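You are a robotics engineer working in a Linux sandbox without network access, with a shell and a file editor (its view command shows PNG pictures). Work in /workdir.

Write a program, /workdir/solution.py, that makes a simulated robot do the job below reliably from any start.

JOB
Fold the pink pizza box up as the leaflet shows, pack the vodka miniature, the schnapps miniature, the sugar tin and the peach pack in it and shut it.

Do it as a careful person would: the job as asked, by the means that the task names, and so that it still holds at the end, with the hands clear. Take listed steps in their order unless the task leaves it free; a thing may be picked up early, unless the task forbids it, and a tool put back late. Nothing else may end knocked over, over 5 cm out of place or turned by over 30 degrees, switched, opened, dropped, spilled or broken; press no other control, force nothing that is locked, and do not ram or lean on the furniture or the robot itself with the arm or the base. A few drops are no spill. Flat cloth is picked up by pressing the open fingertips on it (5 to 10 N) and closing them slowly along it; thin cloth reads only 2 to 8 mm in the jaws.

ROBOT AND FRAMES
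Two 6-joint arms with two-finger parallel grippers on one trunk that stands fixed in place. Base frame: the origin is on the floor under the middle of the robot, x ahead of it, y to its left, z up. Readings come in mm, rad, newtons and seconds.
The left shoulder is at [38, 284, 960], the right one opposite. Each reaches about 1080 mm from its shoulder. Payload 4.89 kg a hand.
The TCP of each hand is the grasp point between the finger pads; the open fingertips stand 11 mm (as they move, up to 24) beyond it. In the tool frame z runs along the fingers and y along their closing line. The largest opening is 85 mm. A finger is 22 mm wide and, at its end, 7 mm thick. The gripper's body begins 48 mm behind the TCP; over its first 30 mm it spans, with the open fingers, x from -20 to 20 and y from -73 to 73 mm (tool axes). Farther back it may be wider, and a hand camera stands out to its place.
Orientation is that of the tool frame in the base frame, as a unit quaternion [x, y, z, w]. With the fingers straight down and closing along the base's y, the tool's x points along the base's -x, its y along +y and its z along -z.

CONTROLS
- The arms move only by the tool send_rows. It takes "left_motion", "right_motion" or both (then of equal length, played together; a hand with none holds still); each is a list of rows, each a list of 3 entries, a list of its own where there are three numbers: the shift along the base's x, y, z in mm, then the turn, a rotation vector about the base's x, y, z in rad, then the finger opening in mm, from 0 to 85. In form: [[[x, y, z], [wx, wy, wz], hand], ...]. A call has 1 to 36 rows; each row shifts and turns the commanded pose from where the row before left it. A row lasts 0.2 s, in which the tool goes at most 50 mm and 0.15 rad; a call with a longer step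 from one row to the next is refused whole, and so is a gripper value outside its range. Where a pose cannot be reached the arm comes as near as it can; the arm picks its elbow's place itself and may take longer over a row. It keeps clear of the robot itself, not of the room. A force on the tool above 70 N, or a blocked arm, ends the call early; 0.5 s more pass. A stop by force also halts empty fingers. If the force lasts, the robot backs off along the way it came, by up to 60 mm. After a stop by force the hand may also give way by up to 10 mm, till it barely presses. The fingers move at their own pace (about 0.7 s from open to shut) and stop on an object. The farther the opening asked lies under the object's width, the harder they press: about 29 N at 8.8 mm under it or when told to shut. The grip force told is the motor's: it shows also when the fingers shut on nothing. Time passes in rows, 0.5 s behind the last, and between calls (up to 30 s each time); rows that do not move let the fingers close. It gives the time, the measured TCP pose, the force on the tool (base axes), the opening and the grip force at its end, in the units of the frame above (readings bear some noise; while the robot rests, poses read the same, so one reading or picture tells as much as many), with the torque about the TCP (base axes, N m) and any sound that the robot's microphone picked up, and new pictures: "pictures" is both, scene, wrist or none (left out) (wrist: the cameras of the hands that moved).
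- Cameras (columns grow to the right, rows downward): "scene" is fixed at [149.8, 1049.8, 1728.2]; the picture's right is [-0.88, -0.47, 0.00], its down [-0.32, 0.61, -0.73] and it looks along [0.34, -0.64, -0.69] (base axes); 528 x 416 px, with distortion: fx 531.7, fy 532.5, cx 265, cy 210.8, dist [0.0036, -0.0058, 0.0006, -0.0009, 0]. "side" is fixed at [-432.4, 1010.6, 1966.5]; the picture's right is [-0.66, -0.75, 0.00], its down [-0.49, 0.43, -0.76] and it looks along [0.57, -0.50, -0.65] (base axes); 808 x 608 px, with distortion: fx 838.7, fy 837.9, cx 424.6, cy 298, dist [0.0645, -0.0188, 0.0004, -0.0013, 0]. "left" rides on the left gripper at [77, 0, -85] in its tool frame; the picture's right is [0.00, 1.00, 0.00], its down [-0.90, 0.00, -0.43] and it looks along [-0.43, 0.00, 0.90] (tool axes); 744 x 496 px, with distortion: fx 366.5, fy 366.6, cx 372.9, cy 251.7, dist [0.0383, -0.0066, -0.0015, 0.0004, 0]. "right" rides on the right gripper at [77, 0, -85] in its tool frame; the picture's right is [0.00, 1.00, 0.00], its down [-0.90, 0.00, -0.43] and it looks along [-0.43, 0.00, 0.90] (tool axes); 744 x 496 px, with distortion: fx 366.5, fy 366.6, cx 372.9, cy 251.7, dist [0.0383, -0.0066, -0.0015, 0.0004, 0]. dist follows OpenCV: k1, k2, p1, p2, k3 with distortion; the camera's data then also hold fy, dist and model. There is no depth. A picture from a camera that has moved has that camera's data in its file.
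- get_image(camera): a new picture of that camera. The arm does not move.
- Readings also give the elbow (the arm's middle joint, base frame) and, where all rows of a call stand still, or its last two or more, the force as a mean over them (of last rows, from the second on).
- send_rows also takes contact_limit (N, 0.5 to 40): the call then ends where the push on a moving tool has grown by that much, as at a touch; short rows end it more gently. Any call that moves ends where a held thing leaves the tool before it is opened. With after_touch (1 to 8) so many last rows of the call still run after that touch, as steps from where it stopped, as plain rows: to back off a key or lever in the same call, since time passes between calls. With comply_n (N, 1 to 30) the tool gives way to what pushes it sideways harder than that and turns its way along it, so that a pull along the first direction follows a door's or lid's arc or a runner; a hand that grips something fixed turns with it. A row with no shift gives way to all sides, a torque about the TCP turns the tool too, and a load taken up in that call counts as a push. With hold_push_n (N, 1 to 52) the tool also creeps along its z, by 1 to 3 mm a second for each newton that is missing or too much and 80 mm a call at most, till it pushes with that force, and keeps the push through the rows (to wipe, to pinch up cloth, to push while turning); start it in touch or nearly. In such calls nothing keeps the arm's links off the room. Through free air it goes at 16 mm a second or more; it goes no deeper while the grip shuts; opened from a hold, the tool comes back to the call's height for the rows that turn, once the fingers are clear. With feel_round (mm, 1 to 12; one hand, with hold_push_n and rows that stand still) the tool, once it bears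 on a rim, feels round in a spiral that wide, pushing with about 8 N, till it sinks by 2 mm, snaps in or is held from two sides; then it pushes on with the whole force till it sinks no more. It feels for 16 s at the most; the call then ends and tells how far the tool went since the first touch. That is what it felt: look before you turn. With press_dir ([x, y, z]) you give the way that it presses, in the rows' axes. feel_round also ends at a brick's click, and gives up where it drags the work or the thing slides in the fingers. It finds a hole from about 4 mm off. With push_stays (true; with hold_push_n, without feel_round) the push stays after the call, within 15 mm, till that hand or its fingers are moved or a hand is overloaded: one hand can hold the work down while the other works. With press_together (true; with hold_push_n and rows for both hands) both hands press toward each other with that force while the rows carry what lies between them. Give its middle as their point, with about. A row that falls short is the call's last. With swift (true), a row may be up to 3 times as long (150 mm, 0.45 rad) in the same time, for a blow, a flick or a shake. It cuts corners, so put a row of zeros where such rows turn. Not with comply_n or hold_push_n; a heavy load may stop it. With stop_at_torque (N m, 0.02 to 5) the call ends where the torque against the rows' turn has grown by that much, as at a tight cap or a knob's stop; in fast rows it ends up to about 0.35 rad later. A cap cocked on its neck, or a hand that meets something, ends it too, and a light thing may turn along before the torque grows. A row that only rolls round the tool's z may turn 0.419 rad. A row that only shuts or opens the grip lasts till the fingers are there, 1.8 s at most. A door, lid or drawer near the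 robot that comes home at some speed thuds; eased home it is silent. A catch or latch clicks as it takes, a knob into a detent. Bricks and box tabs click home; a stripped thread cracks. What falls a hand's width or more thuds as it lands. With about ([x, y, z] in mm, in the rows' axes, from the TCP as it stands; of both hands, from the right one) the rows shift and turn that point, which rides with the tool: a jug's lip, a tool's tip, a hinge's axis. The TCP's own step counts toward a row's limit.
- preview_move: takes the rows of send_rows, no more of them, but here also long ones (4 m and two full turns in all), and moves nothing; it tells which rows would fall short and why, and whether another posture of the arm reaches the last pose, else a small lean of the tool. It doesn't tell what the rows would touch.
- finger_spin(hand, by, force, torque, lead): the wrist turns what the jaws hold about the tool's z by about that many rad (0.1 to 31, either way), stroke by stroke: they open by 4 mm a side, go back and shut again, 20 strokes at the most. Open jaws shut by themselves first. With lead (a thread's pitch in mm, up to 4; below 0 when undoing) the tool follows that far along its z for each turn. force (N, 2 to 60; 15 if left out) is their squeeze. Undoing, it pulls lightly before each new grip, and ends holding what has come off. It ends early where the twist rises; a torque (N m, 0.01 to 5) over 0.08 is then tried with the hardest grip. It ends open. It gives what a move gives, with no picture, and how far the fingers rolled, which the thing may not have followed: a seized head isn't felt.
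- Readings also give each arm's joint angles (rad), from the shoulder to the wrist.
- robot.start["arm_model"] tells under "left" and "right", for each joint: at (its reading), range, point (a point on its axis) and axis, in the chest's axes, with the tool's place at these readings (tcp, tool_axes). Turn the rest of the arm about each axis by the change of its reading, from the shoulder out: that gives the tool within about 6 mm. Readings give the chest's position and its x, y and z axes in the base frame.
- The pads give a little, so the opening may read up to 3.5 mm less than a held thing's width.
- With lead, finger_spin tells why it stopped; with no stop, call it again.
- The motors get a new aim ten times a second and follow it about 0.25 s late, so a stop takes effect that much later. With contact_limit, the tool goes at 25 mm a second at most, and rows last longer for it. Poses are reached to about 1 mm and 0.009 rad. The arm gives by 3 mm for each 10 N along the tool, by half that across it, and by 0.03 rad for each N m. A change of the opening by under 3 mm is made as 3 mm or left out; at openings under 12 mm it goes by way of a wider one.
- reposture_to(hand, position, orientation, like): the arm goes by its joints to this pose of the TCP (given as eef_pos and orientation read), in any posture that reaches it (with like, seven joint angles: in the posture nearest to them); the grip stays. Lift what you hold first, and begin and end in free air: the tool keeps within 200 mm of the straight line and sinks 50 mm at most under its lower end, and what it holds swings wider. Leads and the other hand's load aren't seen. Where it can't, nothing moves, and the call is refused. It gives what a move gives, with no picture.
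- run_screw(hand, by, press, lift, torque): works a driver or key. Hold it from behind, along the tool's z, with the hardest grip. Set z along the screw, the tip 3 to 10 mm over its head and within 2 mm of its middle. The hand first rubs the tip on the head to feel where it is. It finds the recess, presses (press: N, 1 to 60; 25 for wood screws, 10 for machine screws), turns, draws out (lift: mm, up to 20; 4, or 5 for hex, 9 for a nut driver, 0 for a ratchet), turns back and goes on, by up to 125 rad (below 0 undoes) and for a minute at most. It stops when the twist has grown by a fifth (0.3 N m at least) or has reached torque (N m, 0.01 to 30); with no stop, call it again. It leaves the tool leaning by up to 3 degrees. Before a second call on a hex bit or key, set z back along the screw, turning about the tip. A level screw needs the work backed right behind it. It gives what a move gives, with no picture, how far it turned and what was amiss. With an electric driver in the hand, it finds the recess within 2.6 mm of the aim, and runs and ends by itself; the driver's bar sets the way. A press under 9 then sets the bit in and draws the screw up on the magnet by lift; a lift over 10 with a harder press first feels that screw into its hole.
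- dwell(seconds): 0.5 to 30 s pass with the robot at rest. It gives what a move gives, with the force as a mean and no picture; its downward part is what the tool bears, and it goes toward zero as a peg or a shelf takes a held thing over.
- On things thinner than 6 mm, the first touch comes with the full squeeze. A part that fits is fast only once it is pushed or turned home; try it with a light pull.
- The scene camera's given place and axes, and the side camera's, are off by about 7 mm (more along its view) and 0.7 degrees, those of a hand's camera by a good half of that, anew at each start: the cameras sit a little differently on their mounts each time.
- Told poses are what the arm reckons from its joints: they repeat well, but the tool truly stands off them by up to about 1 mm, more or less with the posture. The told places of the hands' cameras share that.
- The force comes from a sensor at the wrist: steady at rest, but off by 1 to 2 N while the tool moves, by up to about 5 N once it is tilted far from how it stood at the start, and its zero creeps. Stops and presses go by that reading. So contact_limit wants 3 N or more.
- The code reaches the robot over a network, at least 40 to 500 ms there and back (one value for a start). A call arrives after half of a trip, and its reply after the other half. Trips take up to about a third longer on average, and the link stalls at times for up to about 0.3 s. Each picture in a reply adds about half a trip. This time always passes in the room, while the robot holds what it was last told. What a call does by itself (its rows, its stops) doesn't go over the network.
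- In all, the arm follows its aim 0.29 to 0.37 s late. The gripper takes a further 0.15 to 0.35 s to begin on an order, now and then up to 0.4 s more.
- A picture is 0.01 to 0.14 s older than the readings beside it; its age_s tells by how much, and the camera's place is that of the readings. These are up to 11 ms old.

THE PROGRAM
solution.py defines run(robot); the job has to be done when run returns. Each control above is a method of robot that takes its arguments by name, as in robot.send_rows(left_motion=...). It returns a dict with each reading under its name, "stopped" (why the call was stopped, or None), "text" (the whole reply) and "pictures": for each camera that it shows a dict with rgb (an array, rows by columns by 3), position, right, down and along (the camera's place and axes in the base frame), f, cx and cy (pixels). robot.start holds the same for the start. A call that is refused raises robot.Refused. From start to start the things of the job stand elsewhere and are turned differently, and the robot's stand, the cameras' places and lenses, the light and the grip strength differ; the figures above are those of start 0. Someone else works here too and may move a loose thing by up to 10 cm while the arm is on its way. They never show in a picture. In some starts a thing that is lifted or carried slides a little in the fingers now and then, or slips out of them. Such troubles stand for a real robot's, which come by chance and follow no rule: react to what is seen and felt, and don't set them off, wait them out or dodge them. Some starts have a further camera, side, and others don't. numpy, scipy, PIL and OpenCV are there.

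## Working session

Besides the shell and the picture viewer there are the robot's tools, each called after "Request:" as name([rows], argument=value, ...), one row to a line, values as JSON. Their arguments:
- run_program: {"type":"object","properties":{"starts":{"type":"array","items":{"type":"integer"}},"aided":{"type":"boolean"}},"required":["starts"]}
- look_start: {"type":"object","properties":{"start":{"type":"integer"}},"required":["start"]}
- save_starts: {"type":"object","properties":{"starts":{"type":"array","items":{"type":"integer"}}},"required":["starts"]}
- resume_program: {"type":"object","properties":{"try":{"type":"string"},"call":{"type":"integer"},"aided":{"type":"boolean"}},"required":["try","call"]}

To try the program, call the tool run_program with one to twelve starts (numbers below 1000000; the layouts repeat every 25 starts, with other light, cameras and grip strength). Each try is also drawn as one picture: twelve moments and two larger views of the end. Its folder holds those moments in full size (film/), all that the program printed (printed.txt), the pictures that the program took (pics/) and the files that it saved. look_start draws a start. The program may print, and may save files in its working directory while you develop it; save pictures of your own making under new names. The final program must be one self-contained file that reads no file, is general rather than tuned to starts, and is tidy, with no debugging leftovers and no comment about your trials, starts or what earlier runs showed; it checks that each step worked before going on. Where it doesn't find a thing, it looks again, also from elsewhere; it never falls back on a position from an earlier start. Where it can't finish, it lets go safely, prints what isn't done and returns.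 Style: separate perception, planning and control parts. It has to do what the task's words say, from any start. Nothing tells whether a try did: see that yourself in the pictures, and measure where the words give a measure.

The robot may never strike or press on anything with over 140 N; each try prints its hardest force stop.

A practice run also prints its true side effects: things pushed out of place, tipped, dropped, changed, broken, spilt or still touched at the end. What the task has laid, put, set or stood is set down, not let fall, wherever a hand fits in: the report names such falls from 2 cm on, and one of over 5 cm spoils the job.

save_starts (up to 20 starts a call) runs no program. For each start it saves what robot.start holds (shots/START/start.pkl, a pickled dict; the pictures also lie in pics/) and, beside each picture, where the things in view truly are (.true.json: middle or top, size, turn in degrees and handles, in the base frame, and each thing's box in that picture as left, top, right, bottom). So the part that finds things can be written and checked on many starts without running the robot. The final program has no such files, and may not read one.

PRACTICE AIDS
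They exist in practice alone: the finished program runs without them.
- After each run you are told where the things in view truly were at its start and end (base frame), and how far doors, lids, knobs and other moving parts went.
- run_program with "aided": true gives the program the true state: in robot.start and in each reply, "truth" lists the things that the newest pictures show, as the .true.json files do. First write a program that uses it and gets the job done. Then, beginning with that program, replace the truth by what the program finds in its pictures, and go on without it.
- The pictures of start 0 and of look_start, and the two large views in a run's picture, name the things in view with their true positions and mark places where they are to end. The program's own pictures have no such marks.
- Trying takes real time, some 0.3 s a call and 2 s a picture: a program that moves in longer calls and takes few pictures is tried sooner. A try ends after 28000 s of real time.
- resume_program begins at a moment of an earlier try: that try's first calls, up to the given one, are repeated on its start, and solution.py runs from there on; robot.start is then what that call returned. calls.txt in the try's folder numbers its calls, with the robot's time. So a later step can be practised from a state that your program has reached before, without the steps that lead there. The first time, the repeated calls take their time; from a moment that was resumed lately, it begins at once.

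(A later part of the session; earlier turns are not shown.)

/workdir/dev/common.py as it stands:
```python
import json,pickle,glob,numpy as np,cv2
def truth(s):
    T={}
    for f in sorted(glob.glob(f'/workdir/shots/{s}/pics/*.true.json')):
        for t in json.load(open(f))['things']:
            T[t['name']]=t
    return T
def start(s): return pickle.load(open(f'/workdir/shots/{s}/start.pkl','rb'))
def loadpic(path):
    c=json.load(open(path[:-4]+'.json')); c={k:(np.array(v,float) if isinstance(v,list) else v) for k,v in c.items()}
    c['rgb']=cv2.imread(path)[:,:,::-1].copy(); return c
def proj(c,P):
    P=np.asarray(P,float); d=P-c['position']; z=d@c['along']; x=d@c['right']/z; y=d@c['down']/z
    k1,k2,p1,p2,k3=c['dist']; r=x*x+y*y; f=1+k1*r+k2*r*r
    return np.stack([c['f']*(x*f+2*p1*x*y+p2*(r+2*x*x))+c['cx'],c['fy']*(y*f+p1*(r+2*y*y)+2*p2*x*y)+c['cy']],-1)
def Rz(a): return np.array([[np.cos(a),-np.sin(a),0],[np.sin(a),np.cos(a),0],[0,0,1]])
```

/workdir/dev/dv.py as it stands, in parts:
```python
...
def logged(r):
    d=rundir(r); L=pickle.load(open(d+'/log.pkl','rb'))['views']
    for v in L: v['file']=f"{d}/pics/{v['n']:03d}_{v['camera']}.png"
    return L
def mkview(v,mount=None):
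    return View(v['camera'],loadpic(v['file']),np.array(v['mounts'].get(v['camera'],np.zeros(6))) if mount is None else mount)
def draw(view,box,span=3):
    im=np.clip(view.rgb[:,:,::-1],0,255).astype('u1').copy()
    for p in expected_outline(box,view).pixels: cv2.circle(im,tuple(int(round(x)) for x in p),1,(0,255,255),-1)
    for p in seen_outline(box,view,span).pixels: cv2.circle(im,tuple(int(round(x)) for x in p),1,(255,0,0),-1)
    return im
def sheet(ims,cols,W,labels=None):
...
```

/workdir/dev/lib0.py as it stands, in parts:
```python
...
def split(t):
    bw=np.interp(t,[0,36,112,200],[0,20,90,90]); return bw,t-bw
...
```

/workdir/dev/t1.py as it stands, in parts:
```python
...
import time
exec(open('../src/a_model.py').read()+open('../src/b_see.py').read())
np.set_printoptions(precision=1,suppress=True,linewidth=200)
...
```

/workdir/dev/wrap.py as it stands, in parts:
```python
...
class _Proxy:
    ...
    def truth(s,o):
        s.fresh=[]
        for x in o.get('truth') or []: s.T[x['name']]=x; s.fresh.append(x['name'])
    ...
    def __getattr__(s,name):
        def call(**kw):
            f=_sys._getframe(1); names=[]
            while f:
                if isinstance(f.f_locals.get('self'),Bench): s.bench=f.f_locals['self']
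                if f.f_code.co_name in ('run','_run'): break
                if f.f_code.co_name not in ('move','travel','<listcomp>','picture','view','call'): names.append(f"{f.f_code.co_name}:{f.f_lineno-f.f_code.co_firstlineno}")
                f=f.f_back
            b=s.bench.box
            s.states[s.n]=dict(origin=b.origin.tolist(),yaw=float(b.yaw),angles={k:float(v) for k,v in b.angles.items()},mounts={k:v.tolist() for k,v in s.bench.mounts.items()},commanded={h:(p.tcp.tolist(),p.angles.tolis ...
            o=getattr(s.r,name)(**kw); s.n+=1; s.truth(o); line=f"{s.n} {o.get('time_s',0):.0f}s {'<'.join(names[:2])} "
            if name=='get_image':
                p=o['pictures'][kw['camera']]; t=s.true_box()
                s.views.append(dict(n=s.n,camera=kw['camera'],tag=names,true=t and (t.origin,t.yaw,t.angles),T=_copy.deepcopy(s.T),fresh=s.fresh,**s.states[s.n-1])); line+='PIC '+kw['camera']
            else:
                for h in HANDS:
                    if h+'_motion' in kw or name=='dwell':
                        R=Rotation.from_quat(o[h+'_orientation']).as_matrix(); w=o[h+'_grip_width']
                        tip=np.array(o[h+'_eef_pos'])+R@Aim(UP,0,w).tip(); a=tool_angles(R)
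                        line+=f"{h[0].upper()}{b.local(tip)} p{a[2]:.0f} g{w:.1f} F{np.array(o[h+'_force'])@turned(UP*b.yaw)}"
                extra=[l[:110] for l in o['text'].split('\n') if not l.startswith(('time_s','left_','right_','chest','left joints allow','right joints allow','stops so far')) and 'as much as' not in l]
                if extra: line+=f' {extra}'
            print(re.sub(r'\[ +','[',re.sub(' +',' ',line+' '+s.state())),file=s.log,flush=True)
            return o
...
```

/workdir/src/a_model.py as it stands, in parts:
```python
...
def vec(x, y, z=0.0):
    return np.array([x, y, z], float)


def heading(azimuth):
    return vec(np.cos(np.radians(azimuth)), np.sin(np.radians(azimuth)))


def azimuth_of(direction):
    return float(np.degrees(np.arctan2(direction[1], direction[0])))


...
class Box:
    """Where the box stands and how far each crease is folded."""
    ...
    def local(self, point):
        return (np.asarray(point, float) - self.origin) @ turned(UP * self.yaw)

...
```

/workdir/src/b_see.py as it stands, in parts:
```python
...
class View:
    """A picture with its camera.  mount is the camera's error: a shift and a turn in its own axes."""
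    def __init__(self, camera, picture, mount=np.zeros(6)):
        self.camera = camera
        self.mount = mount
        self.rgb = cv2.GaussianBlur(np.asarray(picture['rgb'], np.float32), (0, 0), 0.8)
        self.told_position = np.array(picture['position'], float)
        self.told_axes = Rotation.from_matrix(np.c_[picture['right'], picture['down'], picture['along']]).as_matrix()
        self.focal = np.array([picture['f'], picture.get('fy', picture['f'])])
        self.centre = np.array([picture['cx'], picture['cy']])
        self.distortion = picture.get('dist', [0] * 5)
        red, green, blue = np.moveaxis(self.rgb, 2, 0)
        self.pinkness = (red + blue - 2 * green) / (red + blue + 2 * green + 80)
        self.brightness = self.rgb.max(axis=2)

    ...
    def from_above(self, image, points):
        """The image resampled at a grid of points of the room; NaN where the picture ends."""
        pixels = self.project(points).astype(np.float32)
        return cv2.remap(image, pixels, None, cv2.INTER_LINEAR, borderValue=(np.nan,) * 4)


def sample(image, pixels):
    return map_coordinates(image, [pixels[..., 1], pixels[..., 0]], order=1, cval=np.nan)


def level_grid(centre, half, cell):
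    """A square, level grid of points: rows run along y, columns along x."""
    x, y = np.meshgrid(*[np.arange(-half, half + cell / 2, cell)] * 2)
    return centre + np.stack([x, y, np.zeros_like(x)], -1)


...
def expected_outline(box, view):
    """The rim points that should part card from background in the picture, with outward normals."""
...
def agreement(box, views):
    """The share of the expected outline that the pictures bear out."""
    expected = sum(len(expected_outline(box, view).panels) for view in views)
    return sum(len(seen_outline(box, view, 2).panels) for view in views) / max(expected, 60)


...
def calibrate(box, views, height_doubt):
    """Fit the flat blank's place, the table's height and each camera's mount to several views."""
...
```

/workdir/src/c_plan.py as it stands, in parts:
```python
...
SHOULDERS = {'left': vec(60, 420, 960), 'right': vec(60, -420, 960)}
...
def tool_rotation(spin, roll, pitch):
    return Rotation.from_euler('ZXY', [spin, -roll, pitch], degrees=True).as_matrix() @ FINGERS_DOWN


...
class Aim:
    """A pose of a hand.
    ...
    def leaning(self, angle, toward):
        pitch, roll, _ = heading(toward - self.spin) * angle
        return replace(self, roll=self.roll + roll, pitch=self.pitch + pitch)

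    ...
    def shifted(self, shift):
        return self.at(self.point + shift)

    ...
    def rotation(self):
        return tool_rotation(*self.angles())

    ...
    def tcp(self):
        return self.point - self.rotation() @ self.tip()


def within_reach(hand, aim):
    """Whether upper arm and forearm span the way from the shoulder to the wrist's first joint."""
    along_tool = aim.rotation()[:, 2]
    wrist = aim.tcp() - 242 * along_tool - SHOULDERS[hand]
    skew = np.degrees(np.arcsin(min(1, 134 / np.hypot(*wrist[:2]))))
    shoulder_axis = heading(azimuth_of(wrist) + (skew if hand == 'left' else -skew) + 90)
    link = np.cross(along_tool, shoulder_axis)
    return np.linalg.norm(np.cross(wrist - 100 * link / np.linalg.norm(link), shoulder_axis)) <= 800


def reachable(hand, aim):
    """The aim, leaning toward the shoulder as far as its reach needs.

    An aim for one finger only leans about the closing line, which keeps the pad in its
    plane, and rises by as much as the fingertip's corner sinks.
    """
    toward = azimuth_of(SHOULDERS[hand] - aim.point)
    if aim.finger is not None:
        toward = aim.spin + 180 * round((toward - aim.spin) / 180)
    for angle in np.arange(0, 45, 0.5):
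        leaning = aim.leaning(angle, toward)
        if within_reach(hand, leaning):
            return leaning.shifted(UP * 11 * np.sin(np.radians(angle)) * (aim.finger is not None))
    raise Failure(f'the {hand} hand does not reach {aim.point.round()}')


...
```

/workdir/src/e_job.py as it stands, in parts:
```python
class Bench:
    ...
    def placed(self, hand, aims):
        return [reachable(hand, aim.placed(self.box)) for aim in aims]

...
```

View /workdir/dev/m.png

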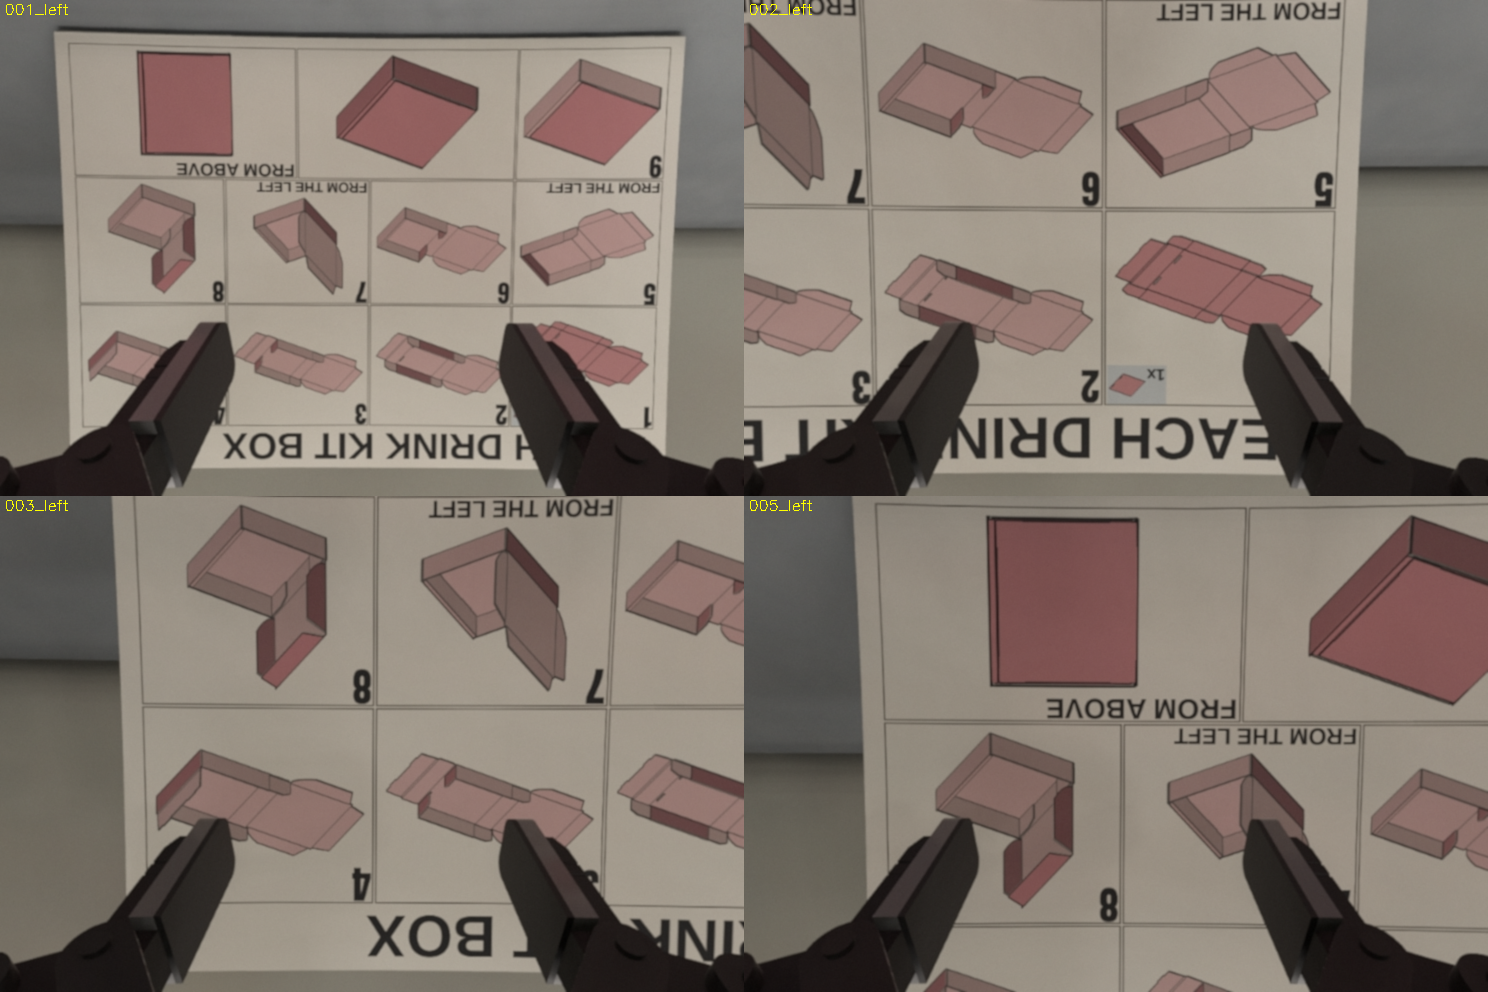

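View /workdir/runs/033_start12/film.png

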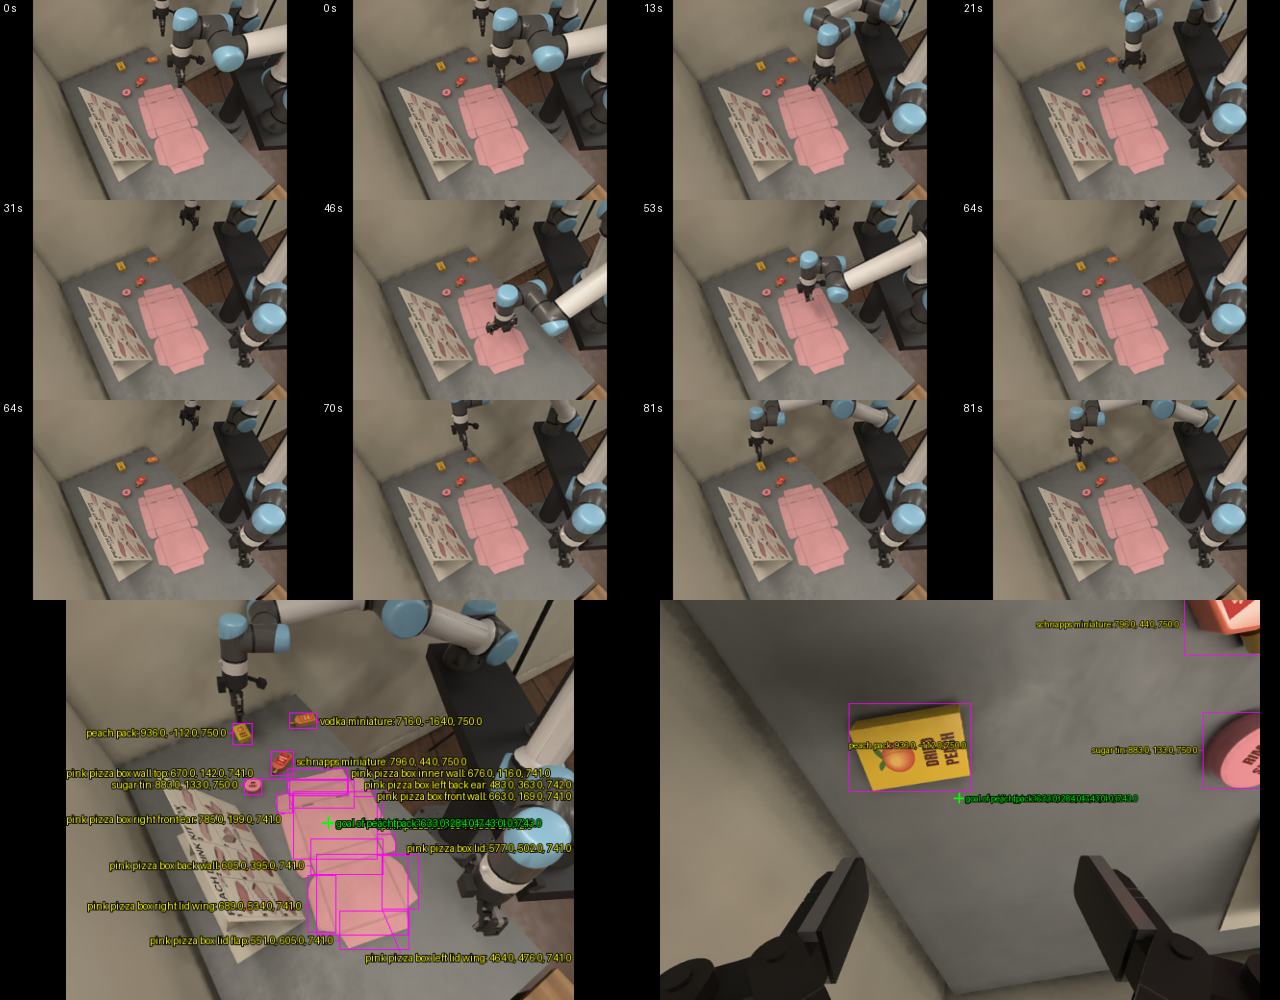

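```bash
cd /workdir && ls runs/033_start13/pics | grep png | head -20 | tr '\n' ' '; head -12 runs/033_start13/calls.txt | tr '\n' ';'; cd dev; python3 - <<'E'
from dv import *
ims=[]
for i in range(25):
    s=start(i); v=View('scene',s['pictures']['scene'])
    g=level_grid(vec(750,-50,740),700,5)
    im=np.nan_to_num(v.from_above(v.rgb,g)).astype('u1')[:,:,::-1].copy()
    cv2.circle(im,(int((60-50)/5),int((-420+750)/5)),4,(0,0,255),-1)
    im=np.ascontiguousarray(im[::-1]); cv2.putText(im,str(i),(4,14),0,.5,(0,255,0)); ims.append(im)
    print(i,s['pictures']['scene']['position'],round(azimuth_of(s['pictures']['scene']['along'])),end='; ')
cv2.imwrite('m.png',np.vstack([np.hstack(ims[i:i+5]) for i in range(0,25,5)]))
E
```

```text
000_left.png 000_right.png 000_scene.png 000_side.png 001_scene.png 002_left.png 003_right.png 008_right.png 011_right.png 013_right.png 016_right.png 018_right.png 023_left.png 026_left.png 028_left.png 031_left.png 033_left.png 042_scene.png 043_scene.png 044_left.png 1 0.1 s get_image;2 0.5 s get_image;3 0.8 s get_image;4 3.3 s send_rows;5 7.0 s send_rows;6 10.5 s send_rows;7 10.7 s get_image;8 13.2 s send_rows;9 13.3 s get_image;10 16.8 s send_rows;11 16.9 s get_image;12 21.0 s send_rows;0 [ 149.8 1049.8 1728.2] -62; 1 [  96.   664.7 1535.5] -35; 2 [ 591.6  769.5 1551.3] -78; 3 [ 770.9  762.3 1684. ] -108; 4 [  41.2  640.  1420.9] -31; 5 [  91.1  735.  1405. ] -46; 6 [   9.5  825.3 1446.2] -46; 7 [ 818.   671.1 1692.6] -114; 8 [ -30.8  694.9 1377.2] -35; 9 [ 651.8  965.5 1575.4] -90; 10 [  45.6  572.7 1403.5] -33; 11 [ 578.2  697.3 1627.6] -74; 12 [ 693.9  846.3 1671.9] -94; 13 [ 691.   885.5 1470.5] -89; 14 [ 888.9  581.2 1687.6] -109; 15 [ 165.9  772.8 1473.8] -48; 16 [ 755.8  775.6 1619.3] -106; 17 [-215.7  778.9 1628.6] -33; 18 [  95.1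  578.1 1415.2] -26; 19 [1239.    47.5 1700.7] 172; 20 [ 549.1  856.2 1417.2] -75; 21 [  91.5  698.8 1435.8] -39; 22 [ 126.9  669.4 1387.1] -42; 23 [ 682.7  651.1 1643.2] -88; 24 [ 107.7  968.  1908.6] -57; 
```

View /workdir/dev/m.png

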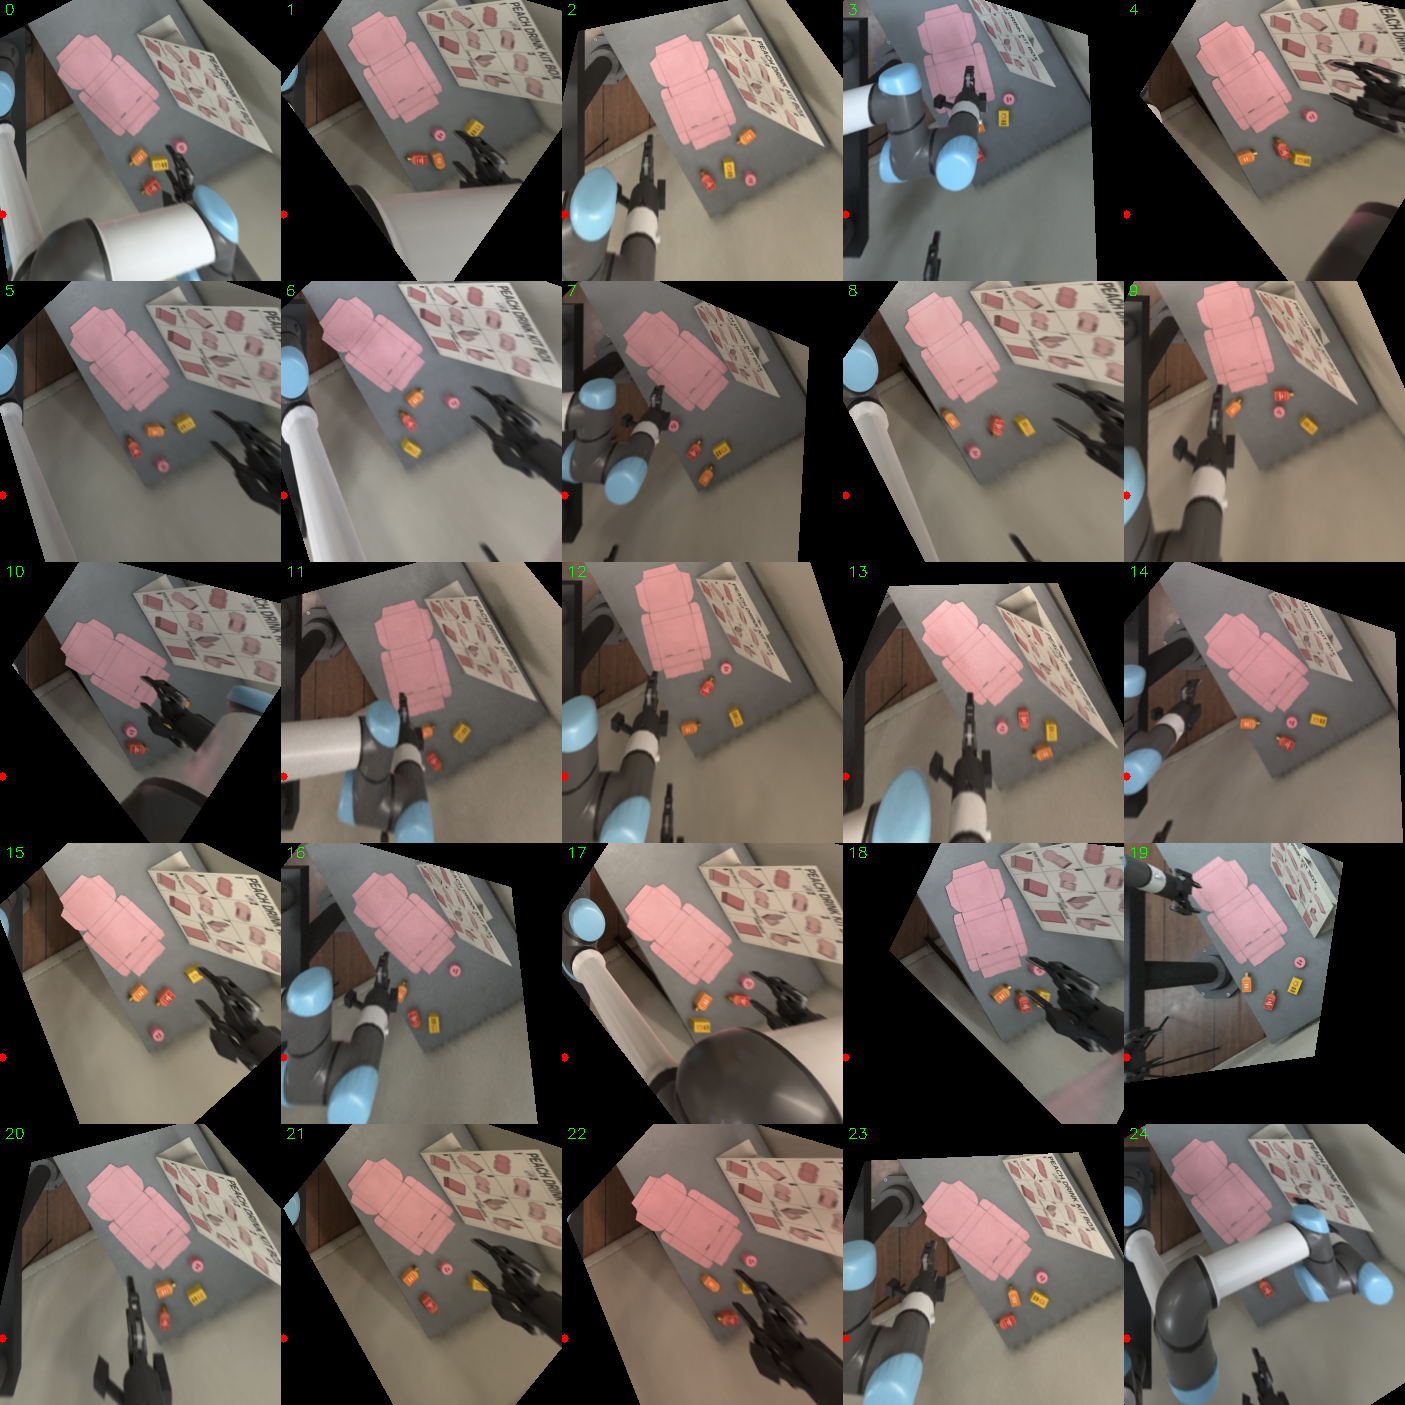

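```bash
cd /workdir/dev && python3 - <<'E'
s=open('dv.py').read()
s=s.replace('''    for v in L: v['file']=f"{d}/pics/{v['n']:03d}_{v['camera']}.png"
''','''    fs=sorted((f for f in glob.glob(d+'/pics/*.png') if '/000_' not in f),key=lambda f:int(f.split('/')[-1].split('_')[0]))[-len(L):]
    for v,f in zip(L,fs): v['file']=f; assert v['camera'] in f.split('/')[-1]
''')
open('dv.py','w').write(s)
from dv import *
L=logged('033_start13')[3:14]; vs=[mkview(v) for v in L]
b,m=calibrate(Box(np.array(L[-1]['origin']),L[-1]['yaw']),vs,.3)
print(b.local(L[-1]['true'][0]),b.yaw-L[-1]['true'][1])
sheet([draw(v,b) for v in vs],4,400,[round(agreement(b,[v]),2) for v in vs])
E
```

```text
[-0.3 -1.2  0.1] 0.27802709634630673
```

View /workdir/dev/m.png

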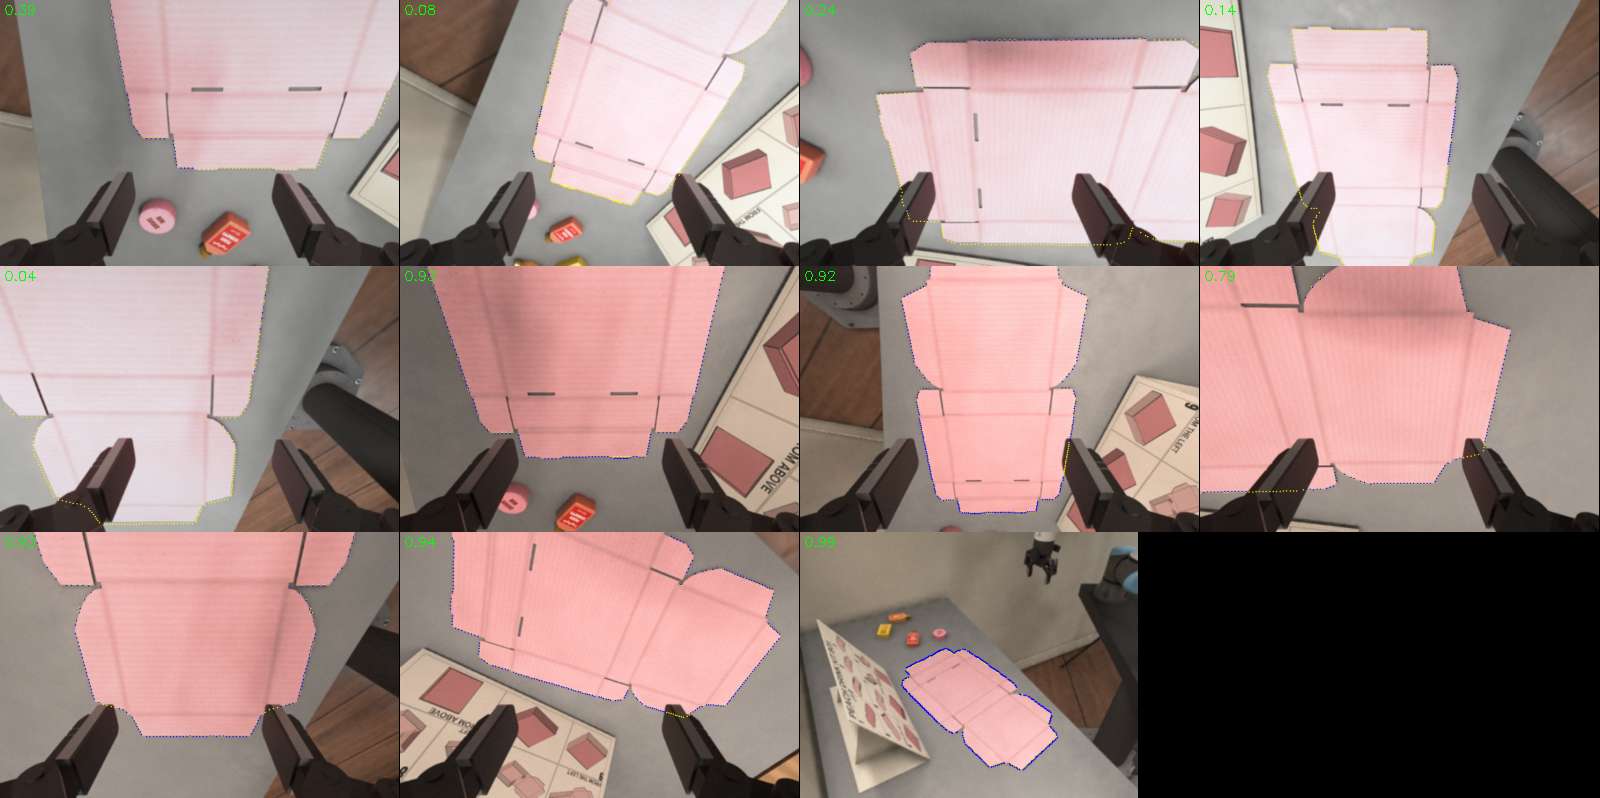

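```bash
cd /workdir/dev && python3 - <<'E'
from dv import *
rows=[]
def stat(tag,v,b):
    o=expected_outline(b,v)
    if len(o.pixels)<30: return
    def s(k): return np.stack([sample(v.rgb[...,c],o.pixels+k*o.normals) for c in range(3)],-1)
    i,t=s(-8),s(8); ok=(i[:,0]>t[:,0]+25)&(t.max(1)>50)&(t[:,0]<1.25*t[:,2])
    if ok.sum()<20: return
    pi=sample(v.pinkness,o.pixels-8*o.normals)[ok]; pt=sample(v.pinkness,o.pixels+8*o.normals)[ok]
    rows.append((np.median(pi-pt),tag,np.median(i[ok],0).round(),np.median(t[ok],0).round(),np.percentile(t[ok,0],95).round(),round(float(np.median(pt)),3)))
for i in range(25):
    s=start(i); t=truth(i)['pink pizza box']; b=Box(vec(*t['centre'][:2],740),t['yaw'])
    for k in ('scene','left','right'): stat(f'{i}{k}',View(k,s['pictures'][k]),b)
for r in ('12','13','20'):
    for v in logged('033_start'+r)[3:8:2]: stat(f'r{r}',mkview(v),Box(*v['true'][:2]))
rows.sort(key=lambda r:r[0])
for r in rows[:16]+rows[-3:]: print('%.3f'%r[0],*r[1:])
rows.sort(key=lambda r:r[2][0]); print()
for r in rows[:4]+rows[-3:]: print('%.3f'%r[0],*r[1:])
print(min(r[5] for r in rows),max(r[5] for r in rows),max(r[4] for r in rows))
E
```

```text
0.014 13right [237. 226. 231.] [188. 185. 181.] 196.0 0.0
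0.019 r13 [225. 212. 217.] [173. 172. 170.] 184.0 -0.001
0.024 23right [254. 234. 239.] [196. 193. 190.] 216.0 -0.0
0.034 r13 [225. 198. 201.] [159. 155. 153.] 171.0 -0.001
0.034 r13 [237. 214. 218.] [168. 165. 163.] 185.0 -0.002
0.035 8right [242. 207. 211.] [179. 171. 167.] 185.0 0.005
0.040 18right [253. 210. 221.] [152. 142. 145.] 172.0 0.017
0.042 11right [254. 207. 210.] [175. 165. 162.] 188.0 0.009
0.048 r20 [246. 203. 205.] [166. 163. 159.] 179.0 -0.004
0.049 2right [253. 201. 201.] [168. 165. 160.] 213.0 -0.003
0.051 14right [231. 194. 200.] [162. 161. 160.] 172.0 -0.001
0.055 19right [222. 172. 177.] [146. 151. 149.] 153.0 -0.006
0.057 17right [231. 181. 181.] [153. 148. 143.] 177.0 -0.001
0.061 r20 [225. 170. 170.] [138. 137. 132.] 165.0 -0.006
0.062 13left [241. 181. 178.] [155. 143. 135.] 174.0 0.004
0.062 2left [249. 183. 181.] [161. 152. 145.] 172.0 -0.008
0.087 21left [200. 140. 134.] [115. 109. 101.] 128.0 -0.008
0.089 21scene [195. 135. 127.] [108. 103.  93.] 128.0 -0.01
0.090 22scene [201. 130. 126.] [112. 100.  93.] 129.0 0.01

0.082 24left [149. 110. 116.] [87. 90. 91.] 98.0 -0.005
0.084 22left [160. 116. 120.] [90. 91. 91.] 109.0 -0.001
0.083 22right [163. 120. 128.] [ 94.  97. 100.] 99.0 0.001
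0.081 7scene [164. 115. 116.] [93. 90. 87.] 113.0 0.001
0.042 11right [254. 207. 210.] [175. 165. 162.] 188.0 0.009
0.063 0right [254. 206. 217.] [167. 171. 174.] 173.0 -0.002
0.079 21right [254. 178. 164.] [156. 144. 128.] 160.0 -0.007
-0.011 0.017 216.0
```

```bash
cd /workdir && python3 - <<'E'
p='src/b_see.py'; s=open(p).read()
s=s.replace('''        self.pinkness = (red + blue - 2 * green) / (red + blue + 2 * green + 80)
''','''        glare = np.maximum(green - 150, 0) / 1000       # overexposed card turns white
        self.pinkness = (red + blue - 2 * green) / (red + blue + 2 * green + 80) + glare
''')
open(p,'w').write(s)
E
cd dev; python3 - <<'E'
from dv import *
for r in ('12','13','20'):
    L=logged('033_start'+r)[3:14]; vs=[mkview(v) for v in L]
    b,m=calibrate(Box(np.array(L[-1]['origin']),L[-1]['yaw']),vs,.3)
    print(b.local(L[-1]['true'][0]),b.yaw-L[-1]['true'][1],[round(agreement(b,[v]),2) for v in vs])
L=logged('033_start12')[14:]+logged('033_start20')[14:]
sheet([cv2.imread(v['file']) for v in L],3,530)
E
```

```text
[ 1.  -0.4  0.2] -0.1575204851538956 [0.99, 1.0, 0.76, 0.88, 0.86, 0.79, 0.93, 0.81, 0.92, 0.92, 1.0]
[-0.1 -0.5  0.1] 0.2513328011074236 [0.98, 0.93, 0.82, 0.87, 0.88, 0.93, 0.93, 0.79, 0.94, 0.94, 1.0]
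[ 0.6 -1.4  0.2] -0.2722350235396931 [0.91, 1.0, 0.8, 0.88, 0.89, 0.91, 0.99, 0.79, 0.94, 0.95, 1.0]
```

View /workdir/dev/m.png

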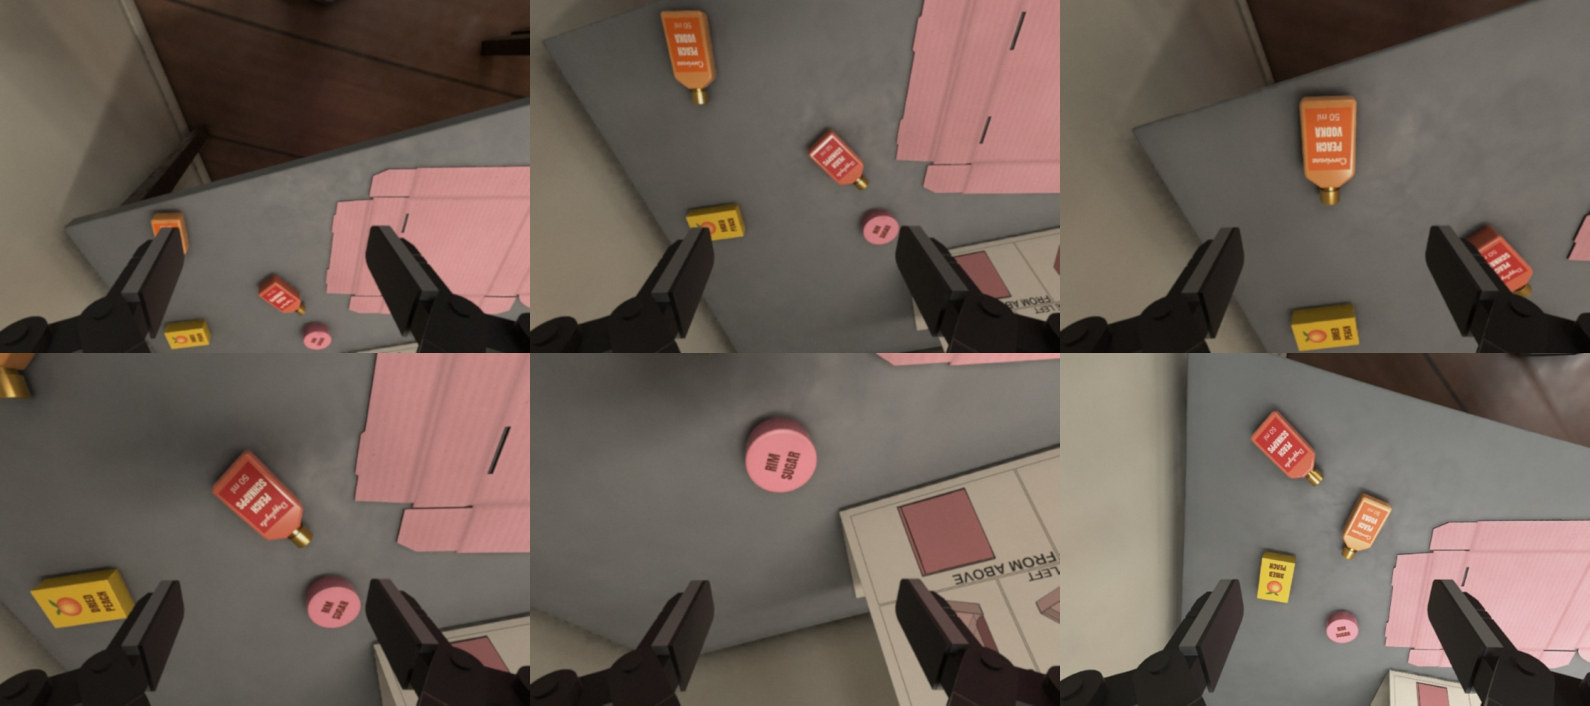

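```bash
cd /workdir && cat >> src/b_see.py <<'E'


Wall = namedtuple('Wall', 'normal offset')


def find_wall(views, centre, cell=4.0):
    """The wall at the table's right end: the line about centre where beige turns into grey."""
    grid = level_grid(centre, 400, cell)
    slopes = np.zeros(grid.shape)
    for view in views:
        red, green, blue = np.moveaxis(view.rgb, 2, 0)
        plain = (view.brightness > 50) & (np.abs(red - green) < 0.2 * green)
        warmth = np.where(plain, (red + green - 2 * blue) / (red + green + 2 * blue + 1), np.nan)
        by_y, by_x = np.gradient(cv2.GaussianBlur(view.from_above(warmth, grid), (7, 7), 1.5))
        slopes[..., :2] += np.clip(np.nan_to_num(np.stack([by_x, by_y], -1)), -0.02, 0.02)
    found = []
    for azimuth in range(60, 170):
        normal = heading(azimuth)
        steps, edges = np.histogram((grid - centre) @ normal, np.arange(-300, 301, cell), weights=slopes @ normal)
        steps = gaussian_filter1d(steps, 1.0)
        found.append((steps.min(), azimuth, centre @ normal + edges[steps.argmin()] + cell / 2))
    _, azimuth, offset = min(found)
    return Wall(heading(azimuth), offset)
E
cd dev; python3 - <<'E'
from dv import *
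import time
W={}
for i in range(25):
    s=start(i); T=truth(i); t=T['pink pizza box']; b=Box(vec(*t['centre'][:2],740),t['yaw'])
    w=find_wall([View(k,s['pictures'][k]) for k in('scene','right')],b.origin+vec(300,-400)); W[i]=tuple(w)
    it=[np.array(T[k]['centre']) for k in('vodka miniature','schnapps miniature','sugar tin','peach pack') if k in T]
    print(i,round(azimuth_of(w.normal)),'box',round(b.origin@w.normal-w.offset),'Rsh',round(SHOULDERS['right']@w.normal-w.offset),'wall',[round(p@w.normal-w.offset) for p in it],'R',[round(np.hypot(*(p-SHOULDERS['right'])[:2])) for p in it],'L',[round(np.hypot(*(p-SHOULDERS['left'])[:2])) for p in it])
pickle.dump(W,open('walls.pkl','wb'))
L=logged('033_start12'); b=Box(*L[-1]['true'][:2])
for vs in ([13],[14],[15],[16]):
    w=find_wall([mkview(L[k]) for k in vs],b.origin+vec(300,-400)); print(round(azimuth_of(w.normal)),round(vec(900,-200)@w.normal-w.offset))
aim=Aim(vec(197.2,-423.3,129.8),180,85,pitch=10).leaning(2,270).placed(b)
z=aim.rotation()[:,2]; wr=aim.tcp()-242*z; d=wr-SHOULDERS['right']; ax=heading(azimuth_of(d)-np.degrees(np.arcsin(134/np.hypot(*d[:2])))+90); l=np.cross(z,ax); j4=wr-100*l/np.linalg.norm(l)-127*ax
print(j4@w.normal-w.offset, azimuth_of(ax))
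E
```

```text
0 118 box 588 Rsh 320 wall [283, 126, 233, 209] R [716, 726, 934, 805] L [842, 984, 987, 943]
1 119 box 545 Rsh 245 wall [112, 177, 232, 175] R [808, 713, 864, 1031] L [952, 858, 876, 1017]
2 120 box 522 Rsh 385 wall [281, 200, 97, 192] R [984, 737, 942, 855] L [1001, 958, 1122, 1009]
3 119 box 513 Rsh 188 wall [261, 160, 312, 243] R [769, 721, 990, 917] L [752, 825, 839, 849]
4 119 box 501 Rsh 252 wall [235, 194, 268, 102] R [681, 848, 1042, 917] L [800, 906, 958, 1015]
5 119 box 561 Rsh 316 wall [248, 232, 85, 210] R [836, 701, 810, 977] L [909, 868, 1033, 1013]
6 120 box 586 Rsh 236 wall [322, 245, 207, 108] R [822, 720, 964, 679] L [755, 778, 932, 891]
7 120 box 562 Rsh 320 wall [74, 212, 366, 145] R [741, 718, 677, 838] L [1012, 884, 728, 987]
8 120 box 594 Rsh 302 wall [387, 231, 186, 167] R [645, 816, 668, 946] L [678, 889, 876, 1005]
9 122 box 600 Rsh 300 wall [376, 303, 246, 108] R [701, 937, 876, 985] L [685, 863, 879, 1044]
10 120 box 474 Rsh 350 wall [211, 121, 217, 135] R [964, 687, 671, 890] L [1017, 983, 892, 1041]
11 120 box 530 Rsh 400 wall [270, 119, 335, 182] R [771, 775, 676, 931] L [922, 1053, 832, 1063]
12 121 box 579 Rsh 273 wall [155, 292, 323, 86] R [704, 870, 992, 929] L [878, 826, 872, 1025]
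13 119 box 597 Rsh 435 wall [93, 272, 294, 165] R [991, 943, 833, 1055] L [1197, 1038, 968, 1176]
14 120 box 474 Rsh 375 wall [302, 137, 205, 149] R [680, 814, 875, 1004] L [840, 1030, 998, 1105]
15 120 box 570 Rsh 332 wall [300, 216, 85, 245] R [744, 855, 772, 1043] L [826, 946, 1023, 1024]
16 120 box 566 Rsh 334 wall [359, 202, 317, 143] R [676, 675, 956, 757] L [747, 892, 917, 970]
17 119 box 505 Rsh 300 wall [238, 171, 222, 145] R [731, 898, 969, 687] L [859, 989, 987, 927]
18 118 box 492 Rsh 280 wall [225, 144, 248, 112] R [836, 912, 1037, 1002] L [910, 1014, 1005, 1086]
19 120 box 566 Rsh 280 wall [312, 181, 267, 179] R [732, 795, 1004, 931] L [763, 906, 943, 971]
20 117 box 527 Rsh 357 wall [242, 125, 277, 147] R [854, 810, 1031, 984] L [980, 1057, 1050, 1120]
21 121 box 583 Rsh 389 wall [350, 174, 291, 137] R [707, 741, 874, 1001] L [807, 975, 927, 1110]
22 121 box 547 Rsh 422 wall [293, 113, 301, 189] R [792, 818, 1007, 959] L [918, 1079, 1014, 1075]
23 120 box 566 Rsh 459 wall [283, 192, 292, 207] R [845, 776, 1003, 959] L [991, 1042, 1060, 1102]
24 120 box 594 Rsh 241 wall [332, 171, 357, 261] R [679, 724, 982, 914] L [686, 853, 826, 863]
119 19
118 38
120 32
121 33
36.377341295546216 102.53388247799167
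```

```bash
cd /workdir && python3 - <<'E'
p='src/c_plan.py'; s=open(p).read()
a=s.index('def within_reach'); b=s.index('def reachable')
s=s[:a]+'''def forearm_end(hand, aim):
    """Where the forearm meets the wrist when the hand is at the aim."""
    side = 1 if hand == 'left' else -1
    along_tool = aim.rotation()[:, 2]
    wrist = aim.tcp() - 242 * along_tool
    outward = wrist - SHOULDERS[hand]
    skew = np.degrees(np.arcsin(min(1, 134 / np.hypot(*outward[:2]))))
    shoulder_axis = heading(azimuth_of(outward) + side * skew + 90)
    link = np.cross(shoulder_axis, along_tool)
    return wrist + 100 * link / np.linalg.norm(link) + side * 134 * shoulder_axis


def within_reach(hand, aim):
    return np.linalg.norm(forearm_end(hand, aim) - SHOULDERS[hand]) <= 800


'''+s[b:]
open(p,'w').write(s)
E
cd dev; python3 - <<'E'
from dv import *
s=start(0)
print(forearm_end('left',Aim(vec(674.1,183.8,1016-11),180,85)),forearm_end('right',Aim(vec(546.6,-235.3,1047.3-11),180,85)))
W=pickle.load(open('walls.pkl','rb'))
C=sorted(((p,r) for p in range(-45,46,3) for r in range(-30,31,2)),key=lambda c:c[0]**2+(4*c[1])**2)
for i in range(25):
    T=truth(i); n,o=W[i]; out=[]
    for k in('vodka miniature','schnapps miniature','sugar tin','peach pack'):
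        c=vec(*T[k]['centre'][:2],748); y=T[k]['yaw']
        spins=[y+90] if 'mini' in k else [y+90,y] if 'peach' in k else range(0,180,20)
        def ok(sp,p,r):
            e=forearm_end('right',Aim(c,sp,60,None,r,p)); return np.linalg.norm(e-SHOULDERS['right'])<=805 and e@n-o>62
        out.append(next(((abs(p),abs(r)) for p,r in C if any(ok(sp,p,r) for sp in spins)),None))
    t=T['pink pizza box']; b=Box(vec(*t['centre'][:2],740),t['yaw'])
    print(i,out,'place',[reachable('right',Aim(vec(x,47,z),180,50,90).shifted(vec(0,25)).placed(b)).pitch for x,z in((-30,10),(35,10),(35,80))])
E
```

```text
[ 597.   332.2 1257.6] [ 460.8 -378.8 1288.9]
0 [(0, 0), (0, 4), (6, 0), (0, 0)] place [np.float64(0.0), np.float64(0.0), np.float64(0.0)]
1 [(12, 0), (0, 0), (0, 0), (27, 14)] place [np.float64(0.0), np.float64(7.0), np.float64(8.5)]
2 [(18, 0), (0, 0), (12, 0), (0, 0)] place [np.float64(0.0), np.float64(1.0), np.float64(2.5)]
3 [(0, 0), (3, 0), (18, 0), (3, 0)] place [np.float64(0.0), np.float64(7.5), np.float64(9.5)]
4 [(0, 0), (0, 0), (36, 0), (24, 0)] place [np.float64(0.0), np.float64(6.5), np.float64(8.0)]
5 [(0, 0), (0, 0), (15, 0), (15, 0)] place [np.float64(0.0), np.float64(6.0), np.float64(7.0)]
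6 [(0, 0), (0, 0), (12, 0), (12, 2)] place [np.float64(0.0), np.float64(0.0), np.float64(0.0)]
7 [(30, 6), (0, 0), (0, 0), (3, 0)] place [np.float64(0.0), np.float64(4.5), np.float64(6.0)]
8 [(0, 0), (0, 0), (0, 0), (9, 0)] place [np.float64(0.0), np.float64(4.5), np.float64(6.0)]
9 [(0, 0), (6, 0), (0, 0), (30, 6)] place [np.float64(0.0), np.float64(14.5), np.float64(16.0)]
10 [(15, 2), (3, 0), (0, 0), (6, 0)] place [np.float64(0.0), np.float64(0.0), np.float64(0.0)]
11 [(0, 0), (3, 0), (0, 0), (6, 0)] place [np.float64(0.0), np.float64(1.5), np.float64(3.0)]
12 [(0, 0), (0, 0), (21, 0), (18, 4)] place [np.float64(1.5), np.float64(16.5), np.float64(17.5)]
13 [(18, 8), (15, 4), (0, 0), (42, 0)] place [np.float64(0.0), np.float64(4.0), np.float64(5.5)]
14 [(0, 0), (3, 0), (0, 0), (27, 0)] place [np.float64(0.0), np.float64(0.0), np.float64(1.0)]
15 [(0, 0), (0, 0), (15, 0), (36, 0)] place [np.float64(0.0), np.float64(0.0), np.float64(0.0)]
16 [(0, 0), (0, 0), (12, 0), (0, 0)] place [np.float64(0.0), np.float64(6.0), np.float64(7.5)]
17 [(0, 0), (0, 0), (15, 0), (0, 0)] place [np.float64(0.0), np.float64(0.0), np.float64(0.0)]
18 [(0, 0), (6, 2), (33, 0), (27, 0)] place [np.float64(7.5), np.float64(24.0), np.float64(24.5)]
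19 [(0, 0), (0, 0), (24, 0), (6, 0)] place [np.float64(0.0), np.float64(12.5), np.float64(14.0)]
20 [(0, 0), (6, 0), (30, 0), (18, 4)] place [np.float64(0.0), np.float64(9.5), np.float64(11.0)]
21 [(0, 0), (0, 0), (0, 0), (24, 0)] place [np.float64(0.0), np.float64(3.0), np.float64(4.5)]
22 [(0, 0), (6, 0), (24, 0), (12, 0)] place [np.float64(0.0), np.float64(0.0), np.float64(0.5)]
23 [(0, 0), (0, 0), (24, 0), (15, 0)] place [np.float64(0.0), np.float64(0.0), np.float64(0.0)]
24 [(0, 0), (0, 0), (18, 0), (3, 0)] place [np.float64(0.0), np.float64(0.0), np.float64(1.5)]
```

```bash
cd /workdir/dev; python3 - <<'E'
from dv import *
L=logged('033_start13'); v=mkview(L[5],np.array(L[14]['mounts']['right']))
tcp,ang,w=L[5]['commanded']['right']; R=tool_rotation(*ang); ims=[]
for X in (11,14):
    y,z=np.meshgrid(np.arange(30,90,1/8),np.arange(20,-60,-1/8)); P=np.array(tcp)+np.stack([0*y+X,y,z],-1)@R.T
    im=np.nan_to_num(v.from_above(v.rgb,P)); im=(255*(im/255)**.5).astype('u1')[:,:,::-1].copy()
    for k in range(0,70,10):
        r=int((9+k)*8); cv2.line(im,(0,r),(480,r),(0,255,0),1); cv2.putText(im,str(k),(0,r-2),0,.5,(0,0,0))
    for k in range(0,50,10):
        c=int((12.6+k)*8); cv2.line(im,(c,0),(c,640),(0,255,0),1); cv2.putText(im,str(k),(c+2,14),0,.5,(0,0,0))
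    ims.append(im)
cv2.imwrite('m.png',np.hstack(ims))
E
```

```text
(no output)
```

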